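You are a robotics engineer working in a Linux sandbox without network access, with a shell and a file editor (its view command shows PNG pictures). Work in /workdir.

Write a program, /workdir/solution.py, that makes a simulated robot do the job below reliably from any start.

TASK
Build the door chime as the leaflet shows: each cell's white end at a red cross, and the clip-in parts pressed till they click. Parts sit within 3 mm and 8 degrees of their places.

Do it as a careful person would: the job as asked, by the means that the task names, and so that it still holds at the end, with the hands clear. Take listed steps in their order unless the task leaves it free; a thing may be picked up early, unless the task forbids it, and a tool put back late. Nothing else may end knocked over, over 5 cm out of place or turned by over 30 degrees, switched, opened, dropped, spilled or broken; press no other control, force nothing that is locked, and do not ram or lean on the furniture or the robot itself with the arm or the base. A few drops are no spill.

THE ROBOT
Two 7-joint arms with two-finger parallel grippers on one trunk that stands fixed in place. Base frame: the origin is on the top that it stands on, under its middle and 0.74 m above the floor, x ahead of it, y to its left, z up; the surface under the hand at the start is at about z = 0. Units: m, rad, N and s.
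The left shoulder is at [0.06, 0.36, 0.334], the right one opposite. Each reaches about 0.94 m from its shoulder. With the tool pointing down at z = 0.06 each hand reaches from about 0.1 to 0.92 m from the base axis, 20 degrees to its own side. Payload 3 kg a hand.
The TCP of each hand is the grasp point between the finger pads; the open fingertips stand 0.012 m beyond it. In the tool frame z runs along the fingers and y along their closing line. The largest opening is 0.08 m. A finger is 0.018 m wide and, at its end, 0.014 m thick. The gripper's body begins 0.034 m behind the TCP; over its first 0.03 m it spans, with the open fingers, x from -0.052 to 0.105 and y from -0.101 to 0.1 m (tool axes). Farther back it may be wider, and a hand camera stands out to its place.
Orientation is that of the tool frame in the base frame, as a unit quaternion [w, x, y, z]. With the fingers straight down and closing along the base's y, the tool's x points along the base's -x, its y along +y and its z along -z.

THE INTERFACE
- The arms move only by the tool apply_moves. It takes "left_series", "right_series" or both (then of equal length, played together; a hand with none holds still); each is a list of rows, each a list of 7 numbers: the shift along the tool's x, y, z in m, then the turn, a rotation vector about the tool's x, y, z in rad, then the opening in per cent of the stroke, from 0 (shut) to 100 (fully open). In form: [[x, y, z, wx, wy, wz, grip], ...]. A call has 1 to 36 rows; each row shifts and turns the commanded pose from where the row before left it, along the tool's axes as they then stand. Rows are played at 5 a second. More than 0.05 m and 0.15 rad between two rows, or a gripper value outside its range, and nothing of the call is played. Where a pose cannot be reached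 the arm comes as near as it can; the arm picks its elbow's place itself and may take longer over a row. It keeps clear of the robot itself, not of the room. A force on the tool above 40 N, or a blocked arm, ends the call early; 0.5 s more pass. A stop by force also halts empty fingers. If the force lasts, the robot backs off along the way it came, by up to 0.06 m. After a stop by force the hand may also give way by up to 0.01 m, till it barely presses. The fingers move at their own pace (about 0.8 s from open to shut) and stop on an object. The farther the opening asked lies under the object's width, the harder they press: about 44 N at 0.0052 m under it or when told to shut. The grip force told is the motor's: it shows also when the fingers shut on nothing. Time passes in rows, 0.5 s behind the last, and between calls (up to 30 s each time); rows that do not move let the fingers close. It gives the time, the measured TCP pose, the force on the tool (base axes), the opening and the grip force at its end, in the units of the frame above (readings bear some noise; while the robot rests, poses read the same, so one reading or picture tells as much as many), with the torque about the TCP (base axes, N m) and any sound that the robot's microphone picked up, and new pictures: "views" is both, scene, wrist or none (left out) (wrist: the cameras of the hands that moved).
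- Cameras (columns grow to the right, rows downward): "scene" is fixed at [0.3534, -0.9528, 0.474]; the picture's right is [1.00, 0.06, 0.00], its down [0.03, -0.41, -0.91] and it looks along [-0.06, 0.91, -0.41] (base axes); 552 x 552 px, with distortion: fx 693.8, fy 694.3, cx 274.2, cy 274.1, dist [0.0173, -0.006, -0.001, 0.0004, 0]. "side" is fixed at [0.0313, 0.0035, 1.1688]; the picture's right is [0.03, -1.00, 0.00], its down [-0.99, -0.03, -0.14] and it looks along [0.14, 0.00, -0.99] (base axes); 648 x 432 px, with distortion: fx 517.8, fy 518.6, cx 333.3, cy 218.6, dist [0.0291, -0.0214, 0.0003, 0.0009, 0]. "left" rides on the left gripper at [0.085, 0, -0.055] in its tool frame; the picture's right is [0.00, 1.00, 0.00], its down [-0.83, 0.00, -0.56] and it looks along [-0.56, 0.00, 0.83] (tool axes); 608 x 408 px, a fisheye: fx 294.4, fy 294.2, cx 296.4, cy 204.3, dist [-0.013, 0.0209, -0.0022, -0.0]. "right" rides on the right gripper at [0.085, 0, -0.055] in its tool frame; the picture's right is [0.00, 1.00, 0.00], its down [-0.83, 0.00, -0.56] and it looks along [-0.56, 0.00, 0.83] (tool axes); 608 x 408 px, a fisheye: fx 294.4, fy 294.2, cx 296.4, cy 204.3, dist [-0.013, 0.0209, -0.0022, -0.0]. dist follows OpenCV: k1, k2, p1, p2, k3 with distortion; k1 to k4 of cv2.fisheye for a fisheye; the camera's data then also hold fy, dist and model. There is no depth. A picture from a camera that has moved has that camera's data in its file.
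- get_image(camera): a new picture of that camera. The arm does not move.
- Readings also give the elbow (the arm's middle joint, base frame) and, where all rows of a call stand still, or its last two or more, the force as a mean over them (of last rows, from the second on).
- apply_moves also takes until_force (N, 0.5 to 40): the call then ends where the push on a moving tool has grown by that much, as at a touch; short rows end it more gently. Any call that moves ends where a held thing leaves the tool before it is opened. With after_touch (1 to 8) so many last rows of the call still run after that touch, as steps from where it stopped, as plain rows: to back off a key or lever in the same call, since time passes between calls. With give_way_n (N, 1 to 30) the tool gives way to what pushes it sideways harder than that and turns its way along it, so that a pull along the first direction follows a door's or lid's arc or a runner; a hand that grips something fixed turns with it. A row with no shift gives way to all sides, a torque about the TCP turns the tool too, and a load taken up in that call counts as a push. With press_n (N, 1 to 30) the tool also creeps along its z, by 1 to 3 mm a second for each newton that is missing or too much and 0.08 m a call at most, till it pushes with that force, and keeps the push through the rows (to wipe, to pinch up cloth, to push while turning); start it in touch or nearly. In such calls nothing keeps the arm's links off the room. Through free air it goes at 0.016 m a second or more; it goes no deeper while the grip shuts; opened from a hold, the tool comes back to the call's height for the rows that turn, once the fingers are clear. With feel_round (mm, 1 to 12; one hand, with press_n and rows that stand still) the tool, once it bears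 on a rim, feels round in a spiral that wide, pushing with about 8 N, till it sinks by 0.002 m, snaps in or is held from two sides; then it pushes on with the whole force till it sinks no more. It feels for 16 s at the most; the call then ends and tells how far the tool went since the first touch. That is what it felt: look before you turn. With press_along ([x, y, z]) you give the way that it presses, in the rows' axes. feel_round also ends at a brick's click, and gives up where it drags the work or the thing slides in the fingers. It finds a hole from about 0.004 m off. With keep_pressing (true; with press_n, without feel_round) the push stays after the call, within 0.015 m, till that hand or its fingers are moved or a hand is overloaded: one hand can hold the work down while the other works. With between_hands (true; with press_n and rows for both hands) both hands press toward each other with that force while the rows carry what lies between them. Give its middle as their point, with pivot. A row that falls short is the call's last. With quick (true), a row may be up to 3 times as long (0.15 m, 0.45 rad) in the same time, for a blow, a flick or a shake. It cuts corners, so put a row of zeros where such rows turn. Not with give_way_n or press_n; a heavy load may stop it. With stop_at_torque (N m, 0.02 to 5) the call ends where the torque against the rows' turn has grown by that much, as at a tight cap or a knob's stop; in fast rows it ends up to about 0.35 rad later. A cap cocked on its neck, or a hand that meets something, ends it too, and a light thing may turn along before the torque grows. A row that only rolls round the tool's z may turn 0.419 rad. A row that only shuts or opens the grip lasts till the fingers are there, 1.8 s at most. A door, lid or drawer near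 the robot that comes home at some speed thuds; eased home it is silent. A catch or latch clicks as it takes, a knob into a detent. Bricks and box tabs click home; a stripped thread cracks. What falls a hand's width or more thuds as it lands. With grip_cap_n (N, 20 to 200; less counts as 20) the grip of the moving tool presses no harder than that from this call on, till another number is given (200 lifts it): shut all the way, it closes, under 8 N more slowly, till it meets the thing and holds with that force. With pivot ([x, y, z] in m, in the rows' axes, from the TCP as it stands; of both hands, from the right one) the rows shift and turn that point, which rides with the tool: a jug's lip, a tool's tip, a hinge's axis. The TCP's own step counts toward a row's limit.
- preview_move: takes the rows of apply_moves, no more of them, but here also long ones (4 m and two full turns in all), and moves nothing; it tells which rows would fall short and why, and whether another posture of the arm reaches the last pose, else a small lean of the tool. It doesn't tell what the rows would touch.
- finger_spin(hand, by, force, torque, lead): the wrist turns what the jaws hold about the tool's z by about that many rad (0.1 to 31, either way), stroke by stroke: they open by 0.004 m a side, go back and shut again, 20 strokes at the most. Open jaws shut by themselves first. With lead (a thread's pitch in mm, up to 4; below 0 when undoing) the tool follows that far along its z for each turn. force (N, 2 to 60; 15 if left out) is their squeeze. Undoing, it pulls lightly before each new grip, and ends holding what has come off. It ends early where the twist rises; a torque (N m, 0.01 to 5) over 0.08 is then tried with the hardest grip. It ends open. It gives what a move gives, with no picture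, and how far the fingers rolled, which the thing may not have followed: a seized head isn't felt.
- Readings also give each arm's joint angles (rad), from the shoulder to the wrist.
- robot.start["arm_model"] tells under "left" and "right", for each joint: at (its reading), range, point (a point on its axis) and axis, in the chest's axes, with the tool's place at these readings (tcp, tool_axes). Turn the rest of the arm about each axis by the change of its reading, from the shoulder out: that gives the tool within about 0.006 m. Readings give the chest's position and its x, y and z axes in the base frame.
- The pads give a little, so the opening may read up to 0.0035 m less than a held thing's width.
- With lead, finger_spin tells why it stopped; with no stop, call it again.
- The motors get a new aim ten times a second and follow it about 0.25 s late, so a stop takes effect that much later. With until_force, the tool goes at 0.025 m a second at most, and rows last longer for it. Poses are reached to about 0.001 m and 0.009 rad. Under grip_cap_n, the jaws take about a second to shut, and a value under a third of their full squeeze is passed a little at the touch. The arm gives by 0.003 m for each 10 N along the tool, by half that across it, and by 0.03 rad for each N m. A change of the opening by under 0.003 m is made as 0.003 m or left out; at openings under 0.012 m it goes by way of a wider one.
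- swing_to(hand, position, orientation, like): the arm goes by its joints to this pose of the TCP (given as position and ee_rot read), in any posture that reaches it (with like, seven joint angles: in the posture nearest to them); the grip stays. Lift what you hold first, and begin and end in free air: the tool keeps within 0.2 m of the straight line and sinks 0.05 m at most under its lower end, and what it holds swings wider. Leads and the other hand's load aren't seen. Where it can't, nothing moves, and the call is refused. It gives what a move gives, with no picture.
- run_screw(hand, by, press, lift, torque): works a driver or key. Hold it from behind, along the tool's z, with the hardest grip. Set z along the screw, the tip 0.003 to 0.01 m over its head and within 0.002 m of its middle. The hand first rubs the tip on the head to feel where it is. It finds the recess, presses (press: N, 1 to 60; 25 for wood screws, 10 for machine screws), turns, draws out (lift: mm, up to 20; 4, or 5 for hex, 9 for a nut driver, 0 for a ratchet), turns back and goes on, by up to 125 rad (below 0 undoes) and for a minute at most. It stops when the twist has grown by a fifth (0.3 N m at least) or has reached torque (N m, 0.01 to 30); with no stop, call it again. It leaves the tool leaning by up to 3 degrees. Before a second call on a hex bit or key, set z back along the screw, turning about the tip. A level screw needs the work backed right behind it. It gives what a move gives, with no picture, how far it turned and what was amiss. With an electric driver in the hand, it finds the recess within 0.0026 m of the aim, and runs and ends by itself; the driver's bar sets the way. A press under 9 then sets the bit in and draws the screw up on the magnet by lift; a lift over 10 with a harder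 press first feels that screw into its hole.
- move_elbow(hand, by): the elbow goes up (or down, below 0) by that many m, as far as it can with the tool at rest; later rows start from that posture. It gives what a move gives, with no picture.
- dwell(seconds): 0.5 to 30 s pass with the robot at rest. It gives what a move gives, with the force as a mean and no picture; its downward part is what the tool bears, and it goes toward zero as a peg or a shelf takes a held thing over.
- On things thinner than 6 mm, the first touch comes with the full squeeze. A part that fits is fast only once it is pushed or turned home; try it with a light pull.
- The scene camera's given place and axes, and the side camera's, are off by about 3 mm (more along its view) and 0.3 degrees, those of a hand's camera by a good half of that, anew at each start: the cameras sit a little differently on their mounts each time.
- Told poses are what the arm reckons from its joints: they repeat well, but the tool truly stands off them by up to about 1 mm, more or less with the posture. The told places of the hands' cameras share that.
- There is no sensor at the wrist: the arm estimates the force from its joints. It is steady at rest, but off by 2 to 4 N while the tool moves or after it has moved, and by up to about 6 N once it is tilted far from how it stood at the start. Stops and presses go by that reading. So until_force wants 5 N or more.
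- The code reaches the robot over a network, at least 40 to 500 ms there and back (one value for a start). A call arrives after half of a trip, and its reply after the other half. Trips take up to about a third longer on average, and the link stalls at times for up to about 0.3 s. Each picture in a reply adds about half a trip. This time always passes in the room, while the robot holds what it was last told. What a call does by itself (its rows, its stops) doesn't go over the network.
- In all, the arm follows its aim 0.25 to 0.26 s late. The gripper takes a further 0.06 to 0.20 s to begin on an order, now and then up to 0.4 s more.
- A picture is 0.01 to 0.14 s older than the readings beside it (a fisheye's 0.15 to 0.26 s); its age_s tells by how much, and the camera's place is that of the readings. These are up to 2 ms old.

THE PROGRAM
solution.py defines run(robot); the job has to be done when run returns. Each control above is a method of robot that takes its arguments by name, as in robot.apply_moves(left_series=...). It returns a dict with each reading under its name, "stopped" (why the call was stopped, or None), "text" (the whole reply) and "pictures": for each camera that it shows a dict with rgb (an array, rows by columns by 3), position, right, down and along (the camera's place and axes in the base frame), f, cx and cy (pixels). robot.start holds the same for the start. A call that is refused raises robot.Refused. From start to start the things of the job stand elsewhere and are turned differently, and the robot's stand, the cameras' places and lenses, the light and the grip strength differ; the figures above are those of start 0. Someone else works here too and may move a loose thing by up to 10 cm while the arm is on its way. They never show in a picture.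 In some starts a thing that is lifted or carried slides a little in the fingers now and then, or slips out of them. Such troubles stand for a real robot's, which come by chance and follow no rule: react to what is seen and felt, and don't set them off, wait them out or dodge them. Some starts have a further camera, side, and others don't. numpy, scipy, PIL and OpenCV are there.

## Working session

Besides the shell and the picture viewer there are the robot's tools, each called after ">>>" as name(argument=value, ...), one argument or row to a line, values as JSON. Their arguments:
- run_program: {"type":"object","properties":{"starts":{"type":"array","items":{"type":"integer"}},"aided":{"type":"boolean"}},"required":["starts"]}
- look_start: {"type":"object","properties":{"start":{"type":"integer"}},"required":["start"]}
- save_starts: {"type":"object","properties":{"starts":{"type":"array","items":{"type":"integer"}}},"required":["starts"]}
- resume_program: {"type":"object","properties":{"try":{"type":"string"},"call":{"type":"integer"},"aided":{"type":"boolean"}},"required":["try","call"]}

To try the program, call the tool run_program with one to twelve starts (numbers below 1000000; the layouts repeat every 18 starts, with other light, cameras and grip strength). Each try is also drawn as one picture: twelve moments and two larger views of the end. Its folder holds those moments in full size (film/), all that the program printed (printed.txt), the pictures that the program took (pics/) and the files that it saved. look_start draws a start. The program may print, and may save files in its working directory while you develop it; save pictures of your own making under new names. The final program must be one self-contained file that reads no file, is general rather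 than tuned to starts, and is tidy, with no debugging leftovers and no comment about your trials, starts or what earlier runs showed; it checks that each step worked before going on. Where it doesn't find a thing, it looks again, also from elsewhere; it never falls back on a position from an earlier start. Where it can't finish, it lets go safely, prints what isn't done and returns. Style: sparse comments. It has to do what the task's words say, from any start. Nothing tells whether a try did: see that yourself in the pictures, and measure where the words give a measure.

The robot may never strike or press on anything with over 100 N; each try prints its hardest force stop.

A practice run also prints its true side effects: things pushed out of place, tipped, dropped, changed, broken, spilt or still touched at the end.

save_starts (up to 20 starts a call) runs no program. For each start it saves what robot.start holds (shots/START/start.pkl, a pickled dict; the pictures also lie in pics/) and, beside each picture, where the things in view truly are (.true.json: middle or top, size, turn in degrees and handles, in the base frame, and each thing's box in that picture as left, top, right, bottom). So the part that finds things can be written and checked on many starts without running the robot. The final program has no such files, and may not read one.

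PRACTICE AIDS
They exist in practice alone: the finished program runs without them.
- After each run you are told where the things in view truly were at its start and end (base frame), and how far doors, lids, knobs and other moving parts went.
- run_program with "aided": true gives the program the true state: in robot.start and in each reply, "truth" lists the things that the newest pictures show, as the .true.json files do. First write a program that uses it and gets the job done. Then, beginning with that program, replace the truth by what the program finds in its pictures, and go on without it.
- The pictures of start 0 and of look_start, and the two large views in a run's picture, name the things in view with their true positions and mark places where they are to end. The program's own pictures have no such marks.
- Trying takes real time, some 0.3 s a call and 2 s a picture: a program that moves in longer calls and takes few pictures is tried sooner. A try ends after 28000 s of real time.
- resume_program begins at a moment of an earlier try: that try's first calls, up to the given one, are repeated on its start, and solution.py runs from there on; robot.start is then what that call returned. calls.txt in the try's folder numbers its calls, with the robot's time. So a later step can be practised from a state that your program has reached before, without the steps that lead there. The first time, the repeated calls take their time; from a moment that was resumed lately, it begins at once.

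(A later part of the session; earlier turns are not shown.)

View /workdir/v/a.png

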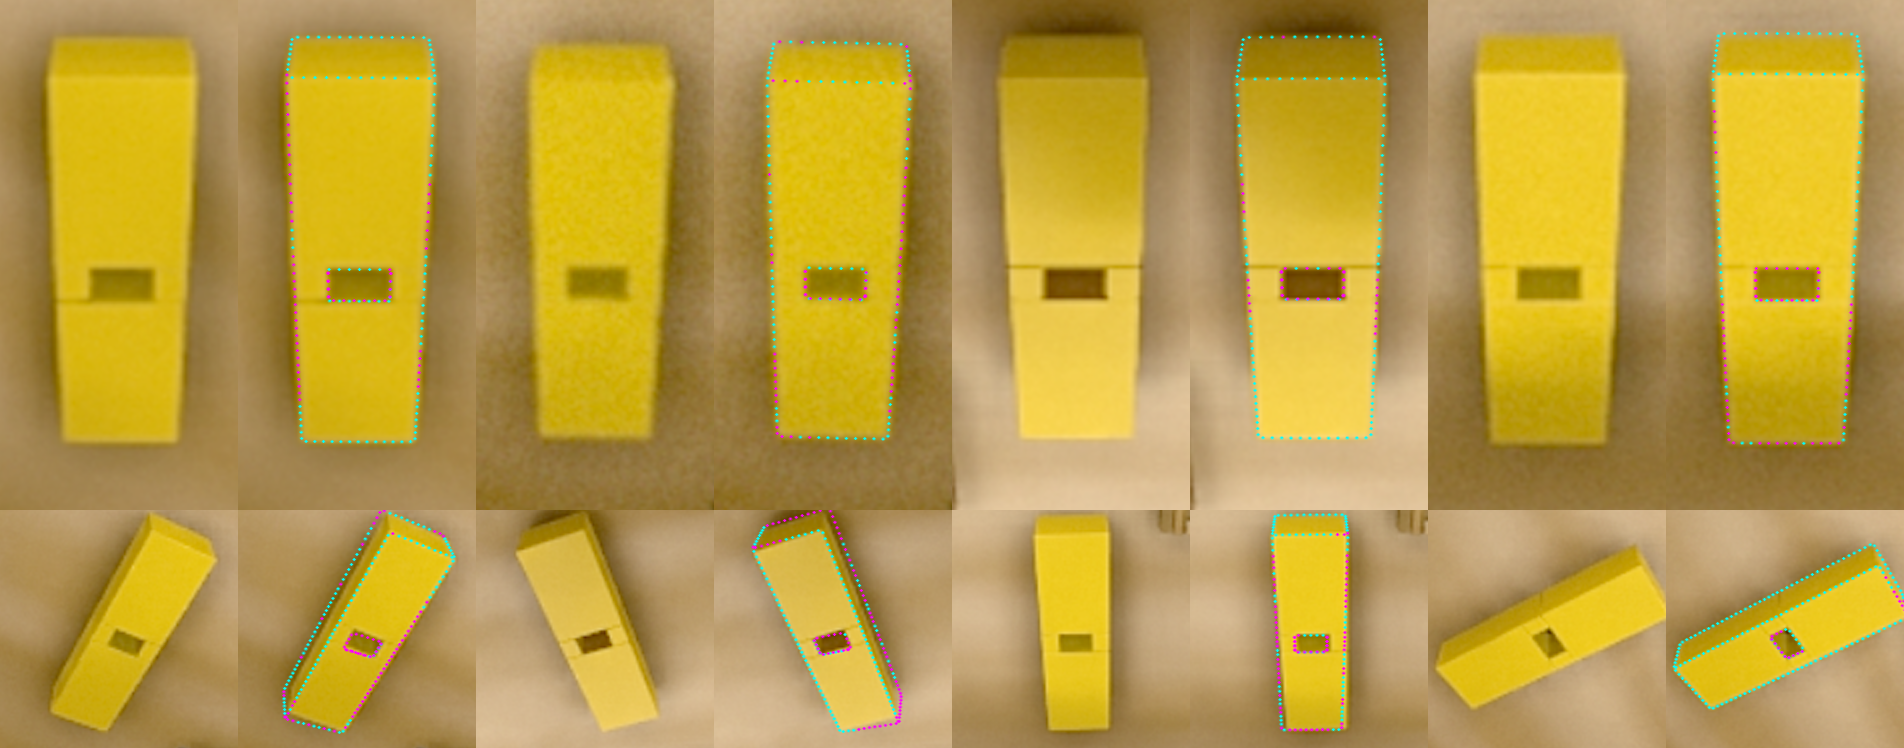

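```bash
cd /workdir; export OMP_NUM_THREADS=1; cat > x.py <<'E'
from gt import *
for p in P:
    if p['kind'] is STRAP:
        h,g=ests(p); k,a,gv,pose,others,w=cache[id(p)]; pose=gv.tool@h
        o=Outline(a,k.shape,pose,others); o.search(pose,2); r=o.misfit(pose)*np.where(o.own_side,-1,1)
        for s in (1,-1):
            m=(s*o.points[:,0]>8.9*MM)&(o.points[:,2]>11*MM)&(np.abs(o.points[:,1])<30*MM)
            print(p['loc'],s,'res',r[m][::3].round(1),'str',o.strength[m][::3].round(1))
        xs=np.arange(6.5,12,0.5); c=a.sample(a.project(apply(pose,np.array([(x,15,12) for x in xs])*MM)))[:,:]
        print(c.round().astype(int).T)
E
python x.py
```

```text
50 1 res [ 0.1 -2.  -2.   0.1  0.   0.3  0.   2.  -0.1 -0.   0.1] str [1.  0.  0.  1.  1.  1.  0.9 0.  1.  1.  1. ]
50 -1 res [-2.  -2.  -2.  -0.1 -0.2  0.1  2.   2.   2.   2.   2. ] str [0.  0.  0.  0.1 0.7 1.  0.  0.  0.  0.  0. ]
[[201 201 201 203 202 154 100  89  92  94  98]
 [152 152 151 154 155 115  69  60  63  66  68]
 [  3   3   2   8  22  12   0   9  17  19  21]]
45 1 res [-2.  -2.  -2.   0.3  0.4  0.3  2.   2.   0.3  0.1 -2. ] str [0.  0.  0.  1.  1.  1.  0.  0.  0.7 1.  0. ]
45 -1 res [ 0.2  0.1 -0.1 -0.  -2.   0.   2.   2.   0.1  0.3  0.2] str [1. 1. 1. 1. 0. 1. 0. 0. 1. 1. 1.]
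[[201 199 202 200 178 135  92  77  82  87  89]
 [154 152 155 156 139 101  63  50  57  64  61]
 [  6   3   7  14  16   6  -1   1  10  17  16]]
53 1 res [-2.   0.3 -0.   0.3  0.1  0.1  2.   0.2 -0.1  0.1 -2. ] str [0.  1.  1.  1.  1.  1.  0.  0.3 1.  1.  0. ]
53 -1 res [ 0.1  0.3  0.3 -0.2 -2.  -0.3  0.3 -0.  -0.2  0.4  2. ] str [1.  1.  1.  1.  0.  1.  1.  1.  1.  0.7 0. ]
[[230 233 234 234 231 191 144 143 146 147 151]
 [178 180 182 183 181 147 107 109 113 115 119]
 [ 34  36  36  40  50  48  42  62  71  73  75]]
59 1 res [ 0.2  0.   0.4  0.3  0.1 -0.   0.2 -0.2  0.  -0.1 -2. ] str [1. 1. 1. 1. 1. 1. 1. 1. 1. 1. 0.]
59 -1 res [ 0.3  0.4  0.1  0.   0.3  0.4 -0.1 -0.1  0.2  0.1  0.1] str [1. 1. 1. 1. 0. 1. 1. 1. 1. 1. 1.]
[[245 244 244 245 227 187 158 152 161 166 166]
 [189 190 191 192 178 144 123 119 127 131 133]
 [ 44  43  45  51  53  49  58  71  84  87  88]]
66 1 res [ 0.1 -0.2  0.  -0.1  0.   2.   2.   2.  -0.1  0.1  0.1] str [1.  1.  1.  1.  0.5 0.  0.  0.  1.  0.9 1. ]
66 -1 res [ 0.2 -2.  -0.   0.1  0.   2.  -0.1  2.   2.   2.  -0.1] str [1. 0. 1. 1. 1. 0. 1. 0. 0. 0. 1.]
[[230 232 230 235 234 177 122 113 113 113 117]
 [173 175 174 181 181 135  89  82  83  83  85]
 [ 11  12   9  18  35  27  21  37  42  42  44]]
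```

```bash
cd /workdir; export OMP_NUM_THREADS=1; python - <<'E'
from ed import sub
sub('c_view.py','''        offsets, colours = offsets[4:-4], colours[:, 2:-2]
        change = tone(colours[:, 4:]) - tone(colours[:, :-4])
        likeness = np.clip(np.einsum("nkc,nc->nk", unit(change), self.contrast) * 2, 0, 1)
''','''        offsets, tones, colours = offsets[4:-4], tone(colours), colours[:, 2:-2]
        change, broad = tones[:, 6:-2] - tones[:, 2:-6], tones[:, 8:] - tones[:, :-8]
        likeness = np.clip(np.einsum("snkc,nc->snk", unit(np.array([change, broad])), self.contrast).max(0) * 2, 0, 1)
''')
sub('c_view.py','FOLD = 0.5\n',''); sub('c_view.py','FOLD','0.5')
sub('b_models.py','''for side in (1, -1)]
             + [block(about(4.3), about(2.8), (0.1, 11.9), "black", solid=False)],''','''for side in (1, -1)],''')
sub('b_models.py','(EZ, EX, EY), (0, 14.5))','(EZ, EX, EY), (0, 14.5), 0.4)')
sub('b_models.py','"yellow": ((222, 172, 26), (146, 102, 3))','"yellow": ((218, 167, 18), (146, 104, 3))')
E
cat > x.py <<'E'
from cal import *
for kinds in ([MOUNT],[SHORT_RESONATOR,LONG_RESONATOR],[COIL],[TERMINAL],[STRAP],[CELL]):
    r=stats(kinds,kinds[0].name); print('      min q',np.nanmin(r[:,3:],0),'p-g',r[:,2])
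E
python x.py
```

```text
bar mount                    n16  freez  0.27±0.29  grip-hover -0.74±0.59  plate-grip -0.12±0.13  q 1.00 0.94 0.98
      min q [0.94 0.58 0.54] p-g [ 0.07  0.02 -0.14 -0.11 -0.81 -0.05 -0.22 -0.14  0.1  -0.37 -0.07 -0.2   0.43 -0.13 -0.01 -0.15]
short resonator              n12  freez  0.09±0.62  grip-hover -0.19±0.51  plate-grip  0.18±0.28  q 0.96 0.81 0.86
      min q [0.84 0.62 0.72] p-g [-0.   -0.01 -0.01   nan  0.77  1.11  0.18  0.24  0.02  0.79  0.8   0.02]
coil                         n10  freez  0.01±0.45  grip-hover -0.51±0.20  plate-grip -0.00±0.06  q 0.92 0.87 0.86
      min q [0.77 0.74 0.6 ] p-g [ 0.06  0.13 -0.59 -0.2  -0.01 -0.     nan  0.01   nan -0.02]
terminal block               n4  freez  0.39±0.25  grip-hover -0.25±0.03  plate-grip -0.02±0.04  q 0.98 0.93 0.90
      min q [0.94 0.82 0.88] p-g [-0.07  0.04 -0.03 -0.02]
strap                        n5  freez  0.63±0.37  grip-hover  0.24±0.53  plate-grip -0.08±0.18  q 1.00 0.91 0.63
      min q [0.99 0.89 0.48] p-g [ 0.16 -0.08  2.43 -0.2  -0.08]
cell                         n8  freez -0.64±0.55  grip-hover -0.48±0.10  plate-grip  0.26±0.36  q 0.88 0.66 0.90
      min q [0.75 0.62 0.85] p-g [-0.04  0.26  0.08  0.1   1.04  0.79  0.26  0.61]
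```

```bash
cd /workdir && wc -l src/* && cat src/j_work.py
```

```text
   133 src/a_geom.py
   123 src/b_models.py
   250 src/c_view.py
   111 src/c_wfind.py
   115 src/c_xchart.py
    83 src/d_arm.py
   119 src/e_room.py
   270 src/f_move.py
    93 src/g_grips.py
   171 src/h_bench.py
    83 src/i_plan.py
   422 src/j_work.py
  1973 total


# ---------------------------------------------------------------- looking about

CLOSE = ((0.16, 0), (0.2, 25), (0.2, -20), (0.22, 50), (0.28, 0), (0.3, 30), (0.3, 55), (0.3, -20), (0.42, 20))
WIDE = ((0.3, 25), (0.3, 0), (0.3, 55), (0.42, 20), (0.45, 0), (0.4, -10))
OVERVIEW = ((0.57, 0.47, 0.46, 10), (0.28, 0.47, 0.41, 34), (0.28, 0.15, 0.41, 34), (0.57, 0.15, 0.46, 10))
NEARLY_STILL = (3 * MM, 3 * MM, 0.5 * MM, FIXED, FIXED, 0.02)


def aimed(point, distance, lean, yaw):
    """The tool's pose at which its camera looks at a point from that distance."""
    axes = yawed(yaw, rot(lean * DEG * EY) @ DOWN)
    return frame(point - axes @ (CAMERA[:3, 3] + distance * CAMERA[:3, 2]), axes)


def heading(tool):
    return np.arctan2(-tool[0, 1], tool[1, 1])


def levelled(kind, pose, like):
    """The pose, lying as flat and as high as the other one."""
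    up = up_axis(like)
    axes = Rotation.align_vectors([like[:3, :3] @ up], [pose[:3, :3] @ up])[0].as_matrix() @ pose[:3, :3]
    return frame(np.r_[apply(pose, kind.centre)[:2], apply(like, kind.centre)[2]] - axes @ kind.centre, axes)


class Scout(Bench):
    """Takes the cameras about and keeps the bench up to date."""

    def park(self, arm):
        if not arm.parked():
            arm.swing_clear(self.room(arm), [arm.parking])

    def allows(self, arm, tool):
        """Whether the robot would let the tool go to a pose close to its body, and above it."""
        self.park(self.other(arm))
        return all("no clear posture" not in arm.preview([shifted(tool, height * EZ)]) for height in (0, RISE))

    def go(self, arm, goal, rise=0.0):
        self.park(self.other(arm))
        return arm.travel(self.room(arm), goal, rise)

    def look(self, point, stances=CLOSE, unlike=(), arms=None):
        """A view of a point from one of the stances (distance, lean), from another side than the given views."""
        hand = hand_boxes(0.08)
        for (distance, lean), arm in itertools.product(stances, arms or self.arms_for(point)):
            room, away = self.room(arm, planning=True), point - arm.chain.base[:3, 3]
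            handy = np.arctan2(away[1], away[0]) if arm.parked() else heading(arm.pose)
            for turn in np.radians([0, 30, -30, 60, -60, 90, -90, 135, -135, 180]):
                tool = aimed(point, distance, lean, handy + turn)
                if (all(gap(tool, view.tool)[1] > 1.0 for view in unlike) and room.tool_gaps(tool[None], hand)[0] > 0.02
                        and entries(room, tool, 0.0, hand, easy=True)):
                    arm.opening = 0.08
                    return self.go(arm, tool)
        raise Trouble("no camera can be brought there")

    def overview(self, arm, shift):
        """Views of this arm's half of the table from high up."""
        views, side = [], np.sign(arm.chain.base[1, 3])
        for x, y, distance, lean in OVERVIEW:
            with contextlib.suppress(Trouble):
                views.append(self.go(arm, aimed(np.array([x, side * y, 0]) + shift, distance, lean, 0)))
        return views

    def survey(self):
        for arm in self.arms:
            arm.draw_back()
        taken = {arm: [] for arm in self.arms[::-1]}
        for shift in ((0, 0, 0), (-0.04, 0.12, 0), (-0.04, -0.12, 0)):
            for arm in taken:
                taken[arm] += self.overview(arm, shift)
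            views = sum(taken.values(), [])
            self.plate, self.leaflet = (find_plate(views), find_leaflet(views)) if views else (None, None)
            if self.plate is not None and self.leaflet is not None:
                break
        else:
            raise Trouble("the back plate or the leaflet is not to be seen")
        for arm in self.arms:
            self.tune(arm)
            for view in taken[arm]:
                view.mount = arm.mount
        leaflet = find_leaflet(views)
        self.leaflet = self.leaflet if leaflet is None else leaflet
        self.chart_table(views)

    def tune(self, arm):
        """Finds how the camera really sits on this hand."""
        views = []
        for _ in range(3):
            with contextlib.suppress(Trouble):
                views.append(self.look(self.plate[:3, 3], ((0.2, 0), (0.24, 15), (0.28, 0), (0.3, 30)), views, [arm]))
        if len(views) > 1:
            arm.mount, self.plate = calibrate(views, self.plate, self.scene()[1:])

    def follow_plate(self, view, without=None):
        """The plate lies loose on its mat, so it is measured anew."""
        for reaches, sigma in (((5, 3, 2), NEARLY_STILL), ((24, 12, 6, 3, 2), ON_TABLE)):
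            pose, quality = fit([view], PLATE, self.plate, self.scene(without)[1:], sigma, reaches)
            note('plate', step_between(self.plate, pose), quality)
            if quality > 0.45:
                self.plate = frame((*pose[:2, 3], PLATE_TOP), yawed(np.arctan2(pose[1, 0], pose[0, 0])))
                return
        raise Trouble("the back plate is not where it was")

    def search(self, kind, near):
        """Looks for a part: round where it was last seen, then at unknown small things, then all over the table."""
        ring = [near + 0.13 * np.array([np.cos(angle), np.sin(angle), 0]) for angle in YAWS[::4]]
        looks = [(near, WIDE), (near, CLOSE)] + [(place, WIDE) for place in ring]
        looks += [(boxes.centres[0] * [1, 1, 0], CLOSE) for boxes in self.clutter if boxes.halves.max() < 0.06 and self.clearances(boxes.centres)[0] > 0]
        looks += [(self.plate[:3, 3] + (x, y, 0), WIDE) for y in (0, 0.28, 0.52, -0.28, -0.52) for x in (-0.13, 0.08, 0.3)]
        views = []
        for place, stances in looks:
            with contextlib.suppress(Trouble):
                views.append(self.look(place, stances, views[-1:] if stances is CLOSE else ()))
                self.notice(views[-1:])
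                self.notice_bars(views[-1:])
            if kind not in self.missing():
                return
        raise Trouble(f"no {kind.name} is to be seen")

    def locate(self, view, part):
        """Measures a part that lies about where it was seen last; tells whether it is there."""
        kind = part.kind
        if kind in BARS:
            chart = Chart(part.pose @ frame(2 * kind.centre), 0.125, 0.25 * MM)
            pose, quality = find_bar([view], kind, chart, np.arange(-3, 3.1, 0.25), self.scene(part), np.abs(chart.offsets[..., 1]) < 0.016)
            found = quality > 0.3
        else:
            pose, quality = fit([view], kind.shape, part.pose, self.scene(part), part.sigma, (8, 4, 2))
            found = quality > 0.5
        note('locate', step_between(part.pose, pose), quality)
        if found:
            part.pose = pose
        return found

    def inspect(self, part):
        """Makes sure how a part lies, or forgets it."""
        views, place = [], part.centre
        while len(views) < 3 and not part.checked and part in self.loose:
            views.append(self.look(place, CLOSE[1:] if part.kind in BARS else CLOSE, views))
            if part.kind in BARS:
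                part.checked = self.locate(views[-1], part)
                continue
            self.notice(views[-1:])
            sighting = self.recognise(views, part.kind.paint, place, part) if part in self.loose else None
            note('inspect', part.kind.name, sighting and (sighting.kind.name, up_axis(sighting.pose), sighting.quality, sighting.match, sighting.lead, sighting.sigma is ASKEW))
            if sighting:
                part.kind, part.pose, part.sigma = sighting.kind, sighting.pose, sighting.sigma
                part.checked = len(views) == 3 or (sighting.lead > 0.04 and len(views) > (sighting.sigma is ASKEW))
        if part.checked:
            self.clutter = [boxes for boxes in self.clutter if boxes.distances(part.centre[None]).min() > 0]
        else:
            self.loose = [other for other in self.loose if other is not part]
            self.last_seen[part.kind] = place
            raise Trouble(f"the {part.kind.name} is not where it was")


# ---------------------------------------------------------------- the work

IN_FINGERS = (2 * MM, 0.5 * MM, FIXED, FIXED, FIXED, 0.004)
PUSHES = (15, 26, 37)
ON_RIM = 4.5 * MM
RETRIES = np.array([(0, 0, 0), (0, 0, 0), (1.3, 1.3, 0), (-1.3, -1.3, 0), (1.3, -1.3, 0), (-1.3, 1.3, 0)]) * MM


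class Builder(Scout):
    """Picks, puts and presses."""

    def pick(self, arm, part, grip, exactly=False):
        arm.opening, planned = grip.opening, part.pose
        self.last_aim = (arm, planned @ grip.pose)
        view = self.go(arm, planned @ grip.pose, RISE)
        part.checked = False
        if not self.locate(view, part) or np.dot(gap(planned, part.pose), (1, 0.04)) > 8 * MM:
            raise Trouble(f"the {part.kind.name} is not where it was")
        goal = part.pose @ grip.pose
        arm.lower(goal)
        note('at part', step_between(goal, arm.pose))
        if gap(arm.pose, goal)[0] > 2.5 * MM:
            raise Trouble(f"the fingers met something on their way to the {part.kind.name}")
        arm.opening = 0.0
        view = arm.glide([arm.pose], look=exactly)
        note('width', arm.width - grip.width)
        if not max(grip.width - 4 * MM, 0.5 * MM) < arm.width < grip.width + 1.5 * MM:
            arm.rise(RISE, grip.opening)
            raise Trouble(f"the fingers did not get the {part.kind.name}")
        self.loose.remove(part)
        arm.held, part.in_hand = part, inverse(grip.shut)
        if exactly:
            self.measure_hold(arm, view)
        arm.rise(RISE)

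    def measure_hold(self, arm, view):
        """Measures where the part sits between the pads; tells how far that is from where it was taken to be."""
        part = arm.held
        pose = view.tool @ part.in_hand
        if part.kind in BARS:
            beyond = bar_end(view, part.kind, pose)
            found, quality = shifted(pose, (beyond or 0.0) * view.tool[:3, 0]), float(beyond is not None)
        else:
            found, quality = fit([view], part.kind.shape, pose, self.scene(part), IN_FINGERS, (8, 4, 2), view.tool[:3, :3])
        note('hold', step_between(part.in_hand, inverse(view.tool) @ found), quality)
        if quality < 0.4:
            return np.inf
        part.in_hand = inverse(view.tool) @ found
        return gap(pose, found)[0]

    def let_go(self, arm, opening, look=False):
        part, arm.held = arm.held, None
        part.pose = arm.pose @ part.in_hand
        self.loose.append(part)
        return arm.rise(RISE, opening, look)

    def carry(self, arm, pose):
        """Brings the held part over a pose, and gives the view there."""
        self.last_aim = (arm, pose @ inverse(arm.held.in_hand))
        return self.go(arm, self.last_aim[1], RISE)

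    def put(self, arm, pose, opening):
        part = arm.held
        self.carry(arm, pose)
        goal = pose @ inverse(part.in_hand)
        arm.lower(goal)
        note('put', step_between(goal, arm.pose))
        if arm.pose[2, 3] - goal[2, 3] > 12 * MM:
            raise Trouble(f"the {part.kind.name} met something on its way down")
        as_planned = arm.pose[2, 3] - goal[2, 3] < 3 * MM
        self.let_go(arm, opening)
        part.pose, part.sigma, part.checked = levelled(part.kind, part.pose, pose), ON_TABLE, as_planned

    def push(self, arm, kind, home, forces=PUSHES):
        """Pushes down ever harder till the part clicks, is down, or proves to be on the rim.

        home: the tool's pose once all is in. Tells whether it clicked, and how far above home the tool is."""
        for force in forces:
            clicked = arm.lower(shifted(home, -force / 2500 * EZ), force, force / 2500 + 7 * MM)
            height = arm.pose[2, 3] - home[2, 3]
            note('push', force, step_between(home, arm.pose), clicked)
            if clicked or height > ON_RIM or height < (-3 if kind.clips else 1.2) * MM:
                break
        return clicked, height

    def insert(self, arm, move):
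        """Takes the held part down into its seat; tells whether it is home."""
        part, kind = arm.held, arm.held.kind
        view = self.carry(arm, shifted(move.pose, kind.let_go * EZ))
        for offset in RETRIES:
            if self.measure_hold(arm, view) > (0.5 + 0.5 * part.setbacks) * MM and kind not in BARS:
                raise Trouble(f"the {kind.name} has slid in the fingers")
            self.follow_plate(view)
            home = self.plate @ frame(offset) @ move.seat @ inverse(part.in_hand)
            if kind.let_go:
                arm.lower(shifted(home, kind.let_go * EZ), 7, 6 * MM)
                note('bar down', step_between(home, arm.pose))
                if arm.pose[2, 3] - home[2, 3] < kind.let_go + 2.5 * MM:
                    return False
            else:
                clicked, height = self.push(arm, kind, home, PUSHES[:1] if move.seat[2, 2] < 0.999 else PUSHES)
                if clicked or height < ON_RIM:
                    return clicked or (not kind.clips and abs(height) < 1.2 * MM)
            view = arm.rise(0.02, look=True)
        raise Trouble(f"the {kind.name} does not go into its place")

    def press(self, kind, seat):
        """Presses a part with shut fingers; tells whether it is home."""
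        tools = [seat @ frame((kind.top + FINGERTIP) * EZ, yawed(yaw, DOWN)) for yaw in YAWS[::3]]
        options = [(arm, tool) for arm in self.arms_for(self.plate[:3, 3]) for tool in sorted(tools, key=lambda tool: gap(arm.pose, self.plate @ tool)[1])]
        for arm, tool in options:
            room, touch = self.room(arm, planning=True), shifted(self.plate @ tool, 3 * MM * EZ)
            if room.tool_gaps(touch[None], hand_boxes(0.0))[0] > 0.5 * MM and entries(room, touch, 0.03, hand_boxes(0.0)):
                arm.opening = 0.0
                self.follow_plate(self.go(arm, touch, 0.03))
                clicked, height = self.push(arm, kind, self.plate @ tool)
                arm.rise(RISE)
                return clicked or abs(height) < 2.5 * MM
        raise Trouble(f"no hand gets to the top of the {kind.name}")

    def settle(self, part, place, home=False):
        """Counts a part that stands in its seat as fitted, once it is pressed home."""
        seat = min((place @ twin for twin in part.kind.twins), key=lambda seat: gap(self.plate @ seat, part.pose)[1])
        self.loose.remove(part)
        self.seated.append((part.kind, seat))
        try:
            if not home and not self.press(part.kind, seat):
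                raise Trouble(f"the {part.kind.name} is not home")
        except Trouble:
            self.seated.pop()
            self.loose.append(part)
            part.sigma, part.checked = ASKEW, False
            raise

    def in_seat(self, part, place):
        pose = self.plate @ place
        return np.linalg.norm(part.centre - apply(pose, part.kind.centre)) < 3 * MM and turn_between(part.kind, pose, part.pose) < 8 * DEG

    def set_down(self, arm):
        """Puts what the hand holds on the table; if that can't be done well, as gently as it can."""
        part, opening = arm.held, min(arm.width + 0.012, 0.08)
        now = arm.pose @ part.in_hand
        places = Planner(self, part).puts(arm, arm.pose, inverse(part.in_hand), opening, up_axis(now))
        for pose in itertools.chain([part.pose] * (part.sigma is ON_TABLE), itertools.islice(places, 0, 30, 12)):
            with contextlib.suppress(Trouble):
                return self.put(arm, pose, opening)
            if not self.still_holds(arm):
                return None
            arm.back_off(self.room(arm), RISE)
        spot = self.spots(self.room(arm), now[:3, 3])[0]
        with contextlib.suppress(Trouble):
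            low = arm.boxes()[1].carried(arm.pose[None]).lowest().min()
            self.go(arm, shifted(arm.pose, (spot - now[:3, 3]) * [1, 1, 0] + (3 * MM - low) * EZ), RISE)
        arm.lower(shifted(arm.pose, -arm.boxes()[1].carried(arm.pose[None]).lowest().min() * EZ))
        return self.let_go(arm, opening)

    def still_holds(self, arm):
        if arm.held and arm.width < (0.1 if arm.held.kind in BARS else 5) * MM:
            self.last_seen[arm.held.kind], arm.held = arm.pose[:3, 3] * [1, 1, 0], None
        return arm.held is not None

    def free_hands(self):
        """After a trouble: gets each hand off whatever it touches, and empties it."""
        for arm in self.arms:
            if not arm.parked() or arm.held:
                arm.play([arm.pose])
                self.still_holds(arm)
                if arm.pose[2, 3] < 0.09:
                    arm.rise(RISE)
                if self.still_holds(arm):
                    part = arm.held
                    self.set_down(arm)
                    part.checked = False

    def make_room(self, part, place):
        """Takes another part that lies close to that place out of the way."""
        for other in sorted(self.loose, key=lambda other: other.distance(place)):
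            if other is not part and other.kind not in BARS and other.distance(place) < 0.1:
                self.inspect(other)
                planner = Planner(self, other)
                planner.spots = [spot for spot in planner.spots if np.linalg.norm(spot - place) > 0.16]
                move = planner.aside()
                if move:
                    self.pick(move.arm, other, move.grip)
                    return self.put(move.arm, move.pose, move.grip.opening)
        raise Trouble(f"no way to bring the {part.kind.name} to its place")

    def choose(self, kind, place):
        """The handiest part of that kind, or one that may have been taken for another; failing that, it searches."""
        def candidates():
            return [part for part in self.loose if part.kind is kind or (part.kind.paint == kind.paint and not part.checked)]
        if not candidates() or (kind in self.missing() and kind in self.last_seen):
            self.search(kind, self.last_seen.pop(kind, self.plate[:3, 3]))
        return min(candidates(), key=lambda part: (
            part.kind is not kind, not self.in_seat(part, place), part.setbacks // 3, not part.checked,
            min(arm.strain(part.centre) + 0.3 * arm.parked() for arm in self.arms)))

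    def advance(self, kind, place, shunned):
        """Makes one move toward a step of the leaflet; tells whether the step is done."""
        part = self.choose(kind, place)
        part.setbacks += 1
        self.inspect(part)
        if part.kind is not kind:
            return False
        if self.in_seat(part, place):
            self.settle(part, place)
            return True
        for avoided, easy in [(shunned, True), (shunned, False), ((), False)][:2 + bool(shunned)]:
            planner = Planner(self, part, avoided, easy)
            move = planner.toward(place)
            if move:
                break
        else:
            self.make_room(part, part.centre if planner.last_moves else (self.plate @ place)[:3, 3])
            return False
        note('move', kind.name, move.arm.side, part.centre, up_axis(part.pose), '->', move.pose[:3, 3], up_axis(move.pose), move.seat is not None)
        self.pick(move.arm, part, move.grip, exactly=move.seat is not None)
        if move.seat is None:
            self.put(move.arm, move.pose, move.grip.opening)
        else:
            home = self.insert(move.arm, move)
            self.let_go(move.arm, move.grip.width + 4 * MM)
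            self.settle(part, place, home)
        part.setbacks -= 1
        return move.seat is not None

    def install(self, kind, place):
        shunned, troubles = [], 0
        for _ in range(24):
            self.last_aim = None
            try:
                if self.advance(kind, place, shunned):
                    return
            except Trouble as trouble:
                print(f"{trouble}; trying again")
                troubles += 1
                if troubles > 8:
                    raise
                shunned += [self.last_aim] if self.last_aim else []
                with contextlib.suppress(Trouble):
                    self.free_hands()
                    if self.last_aim and kind not in self.missing():
                        self.notice([self.look(self.last_aim[1][:3, 3] * [1, 1, 0], WIDE)], anything=True)
        raise Trouble(f"the {kind.name} does not get to its place")

    def withdraw(self):
        with contextlib.suppress(Trouble):
            self.free_hands()
        for arm in self.arms:
            with contextlib.suppress(Trouble):
                self.park(arm)


def run(robot):
    builder = Builder(robot)
    try:
        builder.survey()
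        for kind, place in STEPS:
            builder.install(kind, place)
        print("The door chime is built.")
    except Trouble as trouble:
        left = ", ".join(kind.name for kind, _ in STEPS[len(builder.seated):])
        print(f"Stopped, as {trouble}. Not fitted: {left}.")
    builder.withdraw()
```

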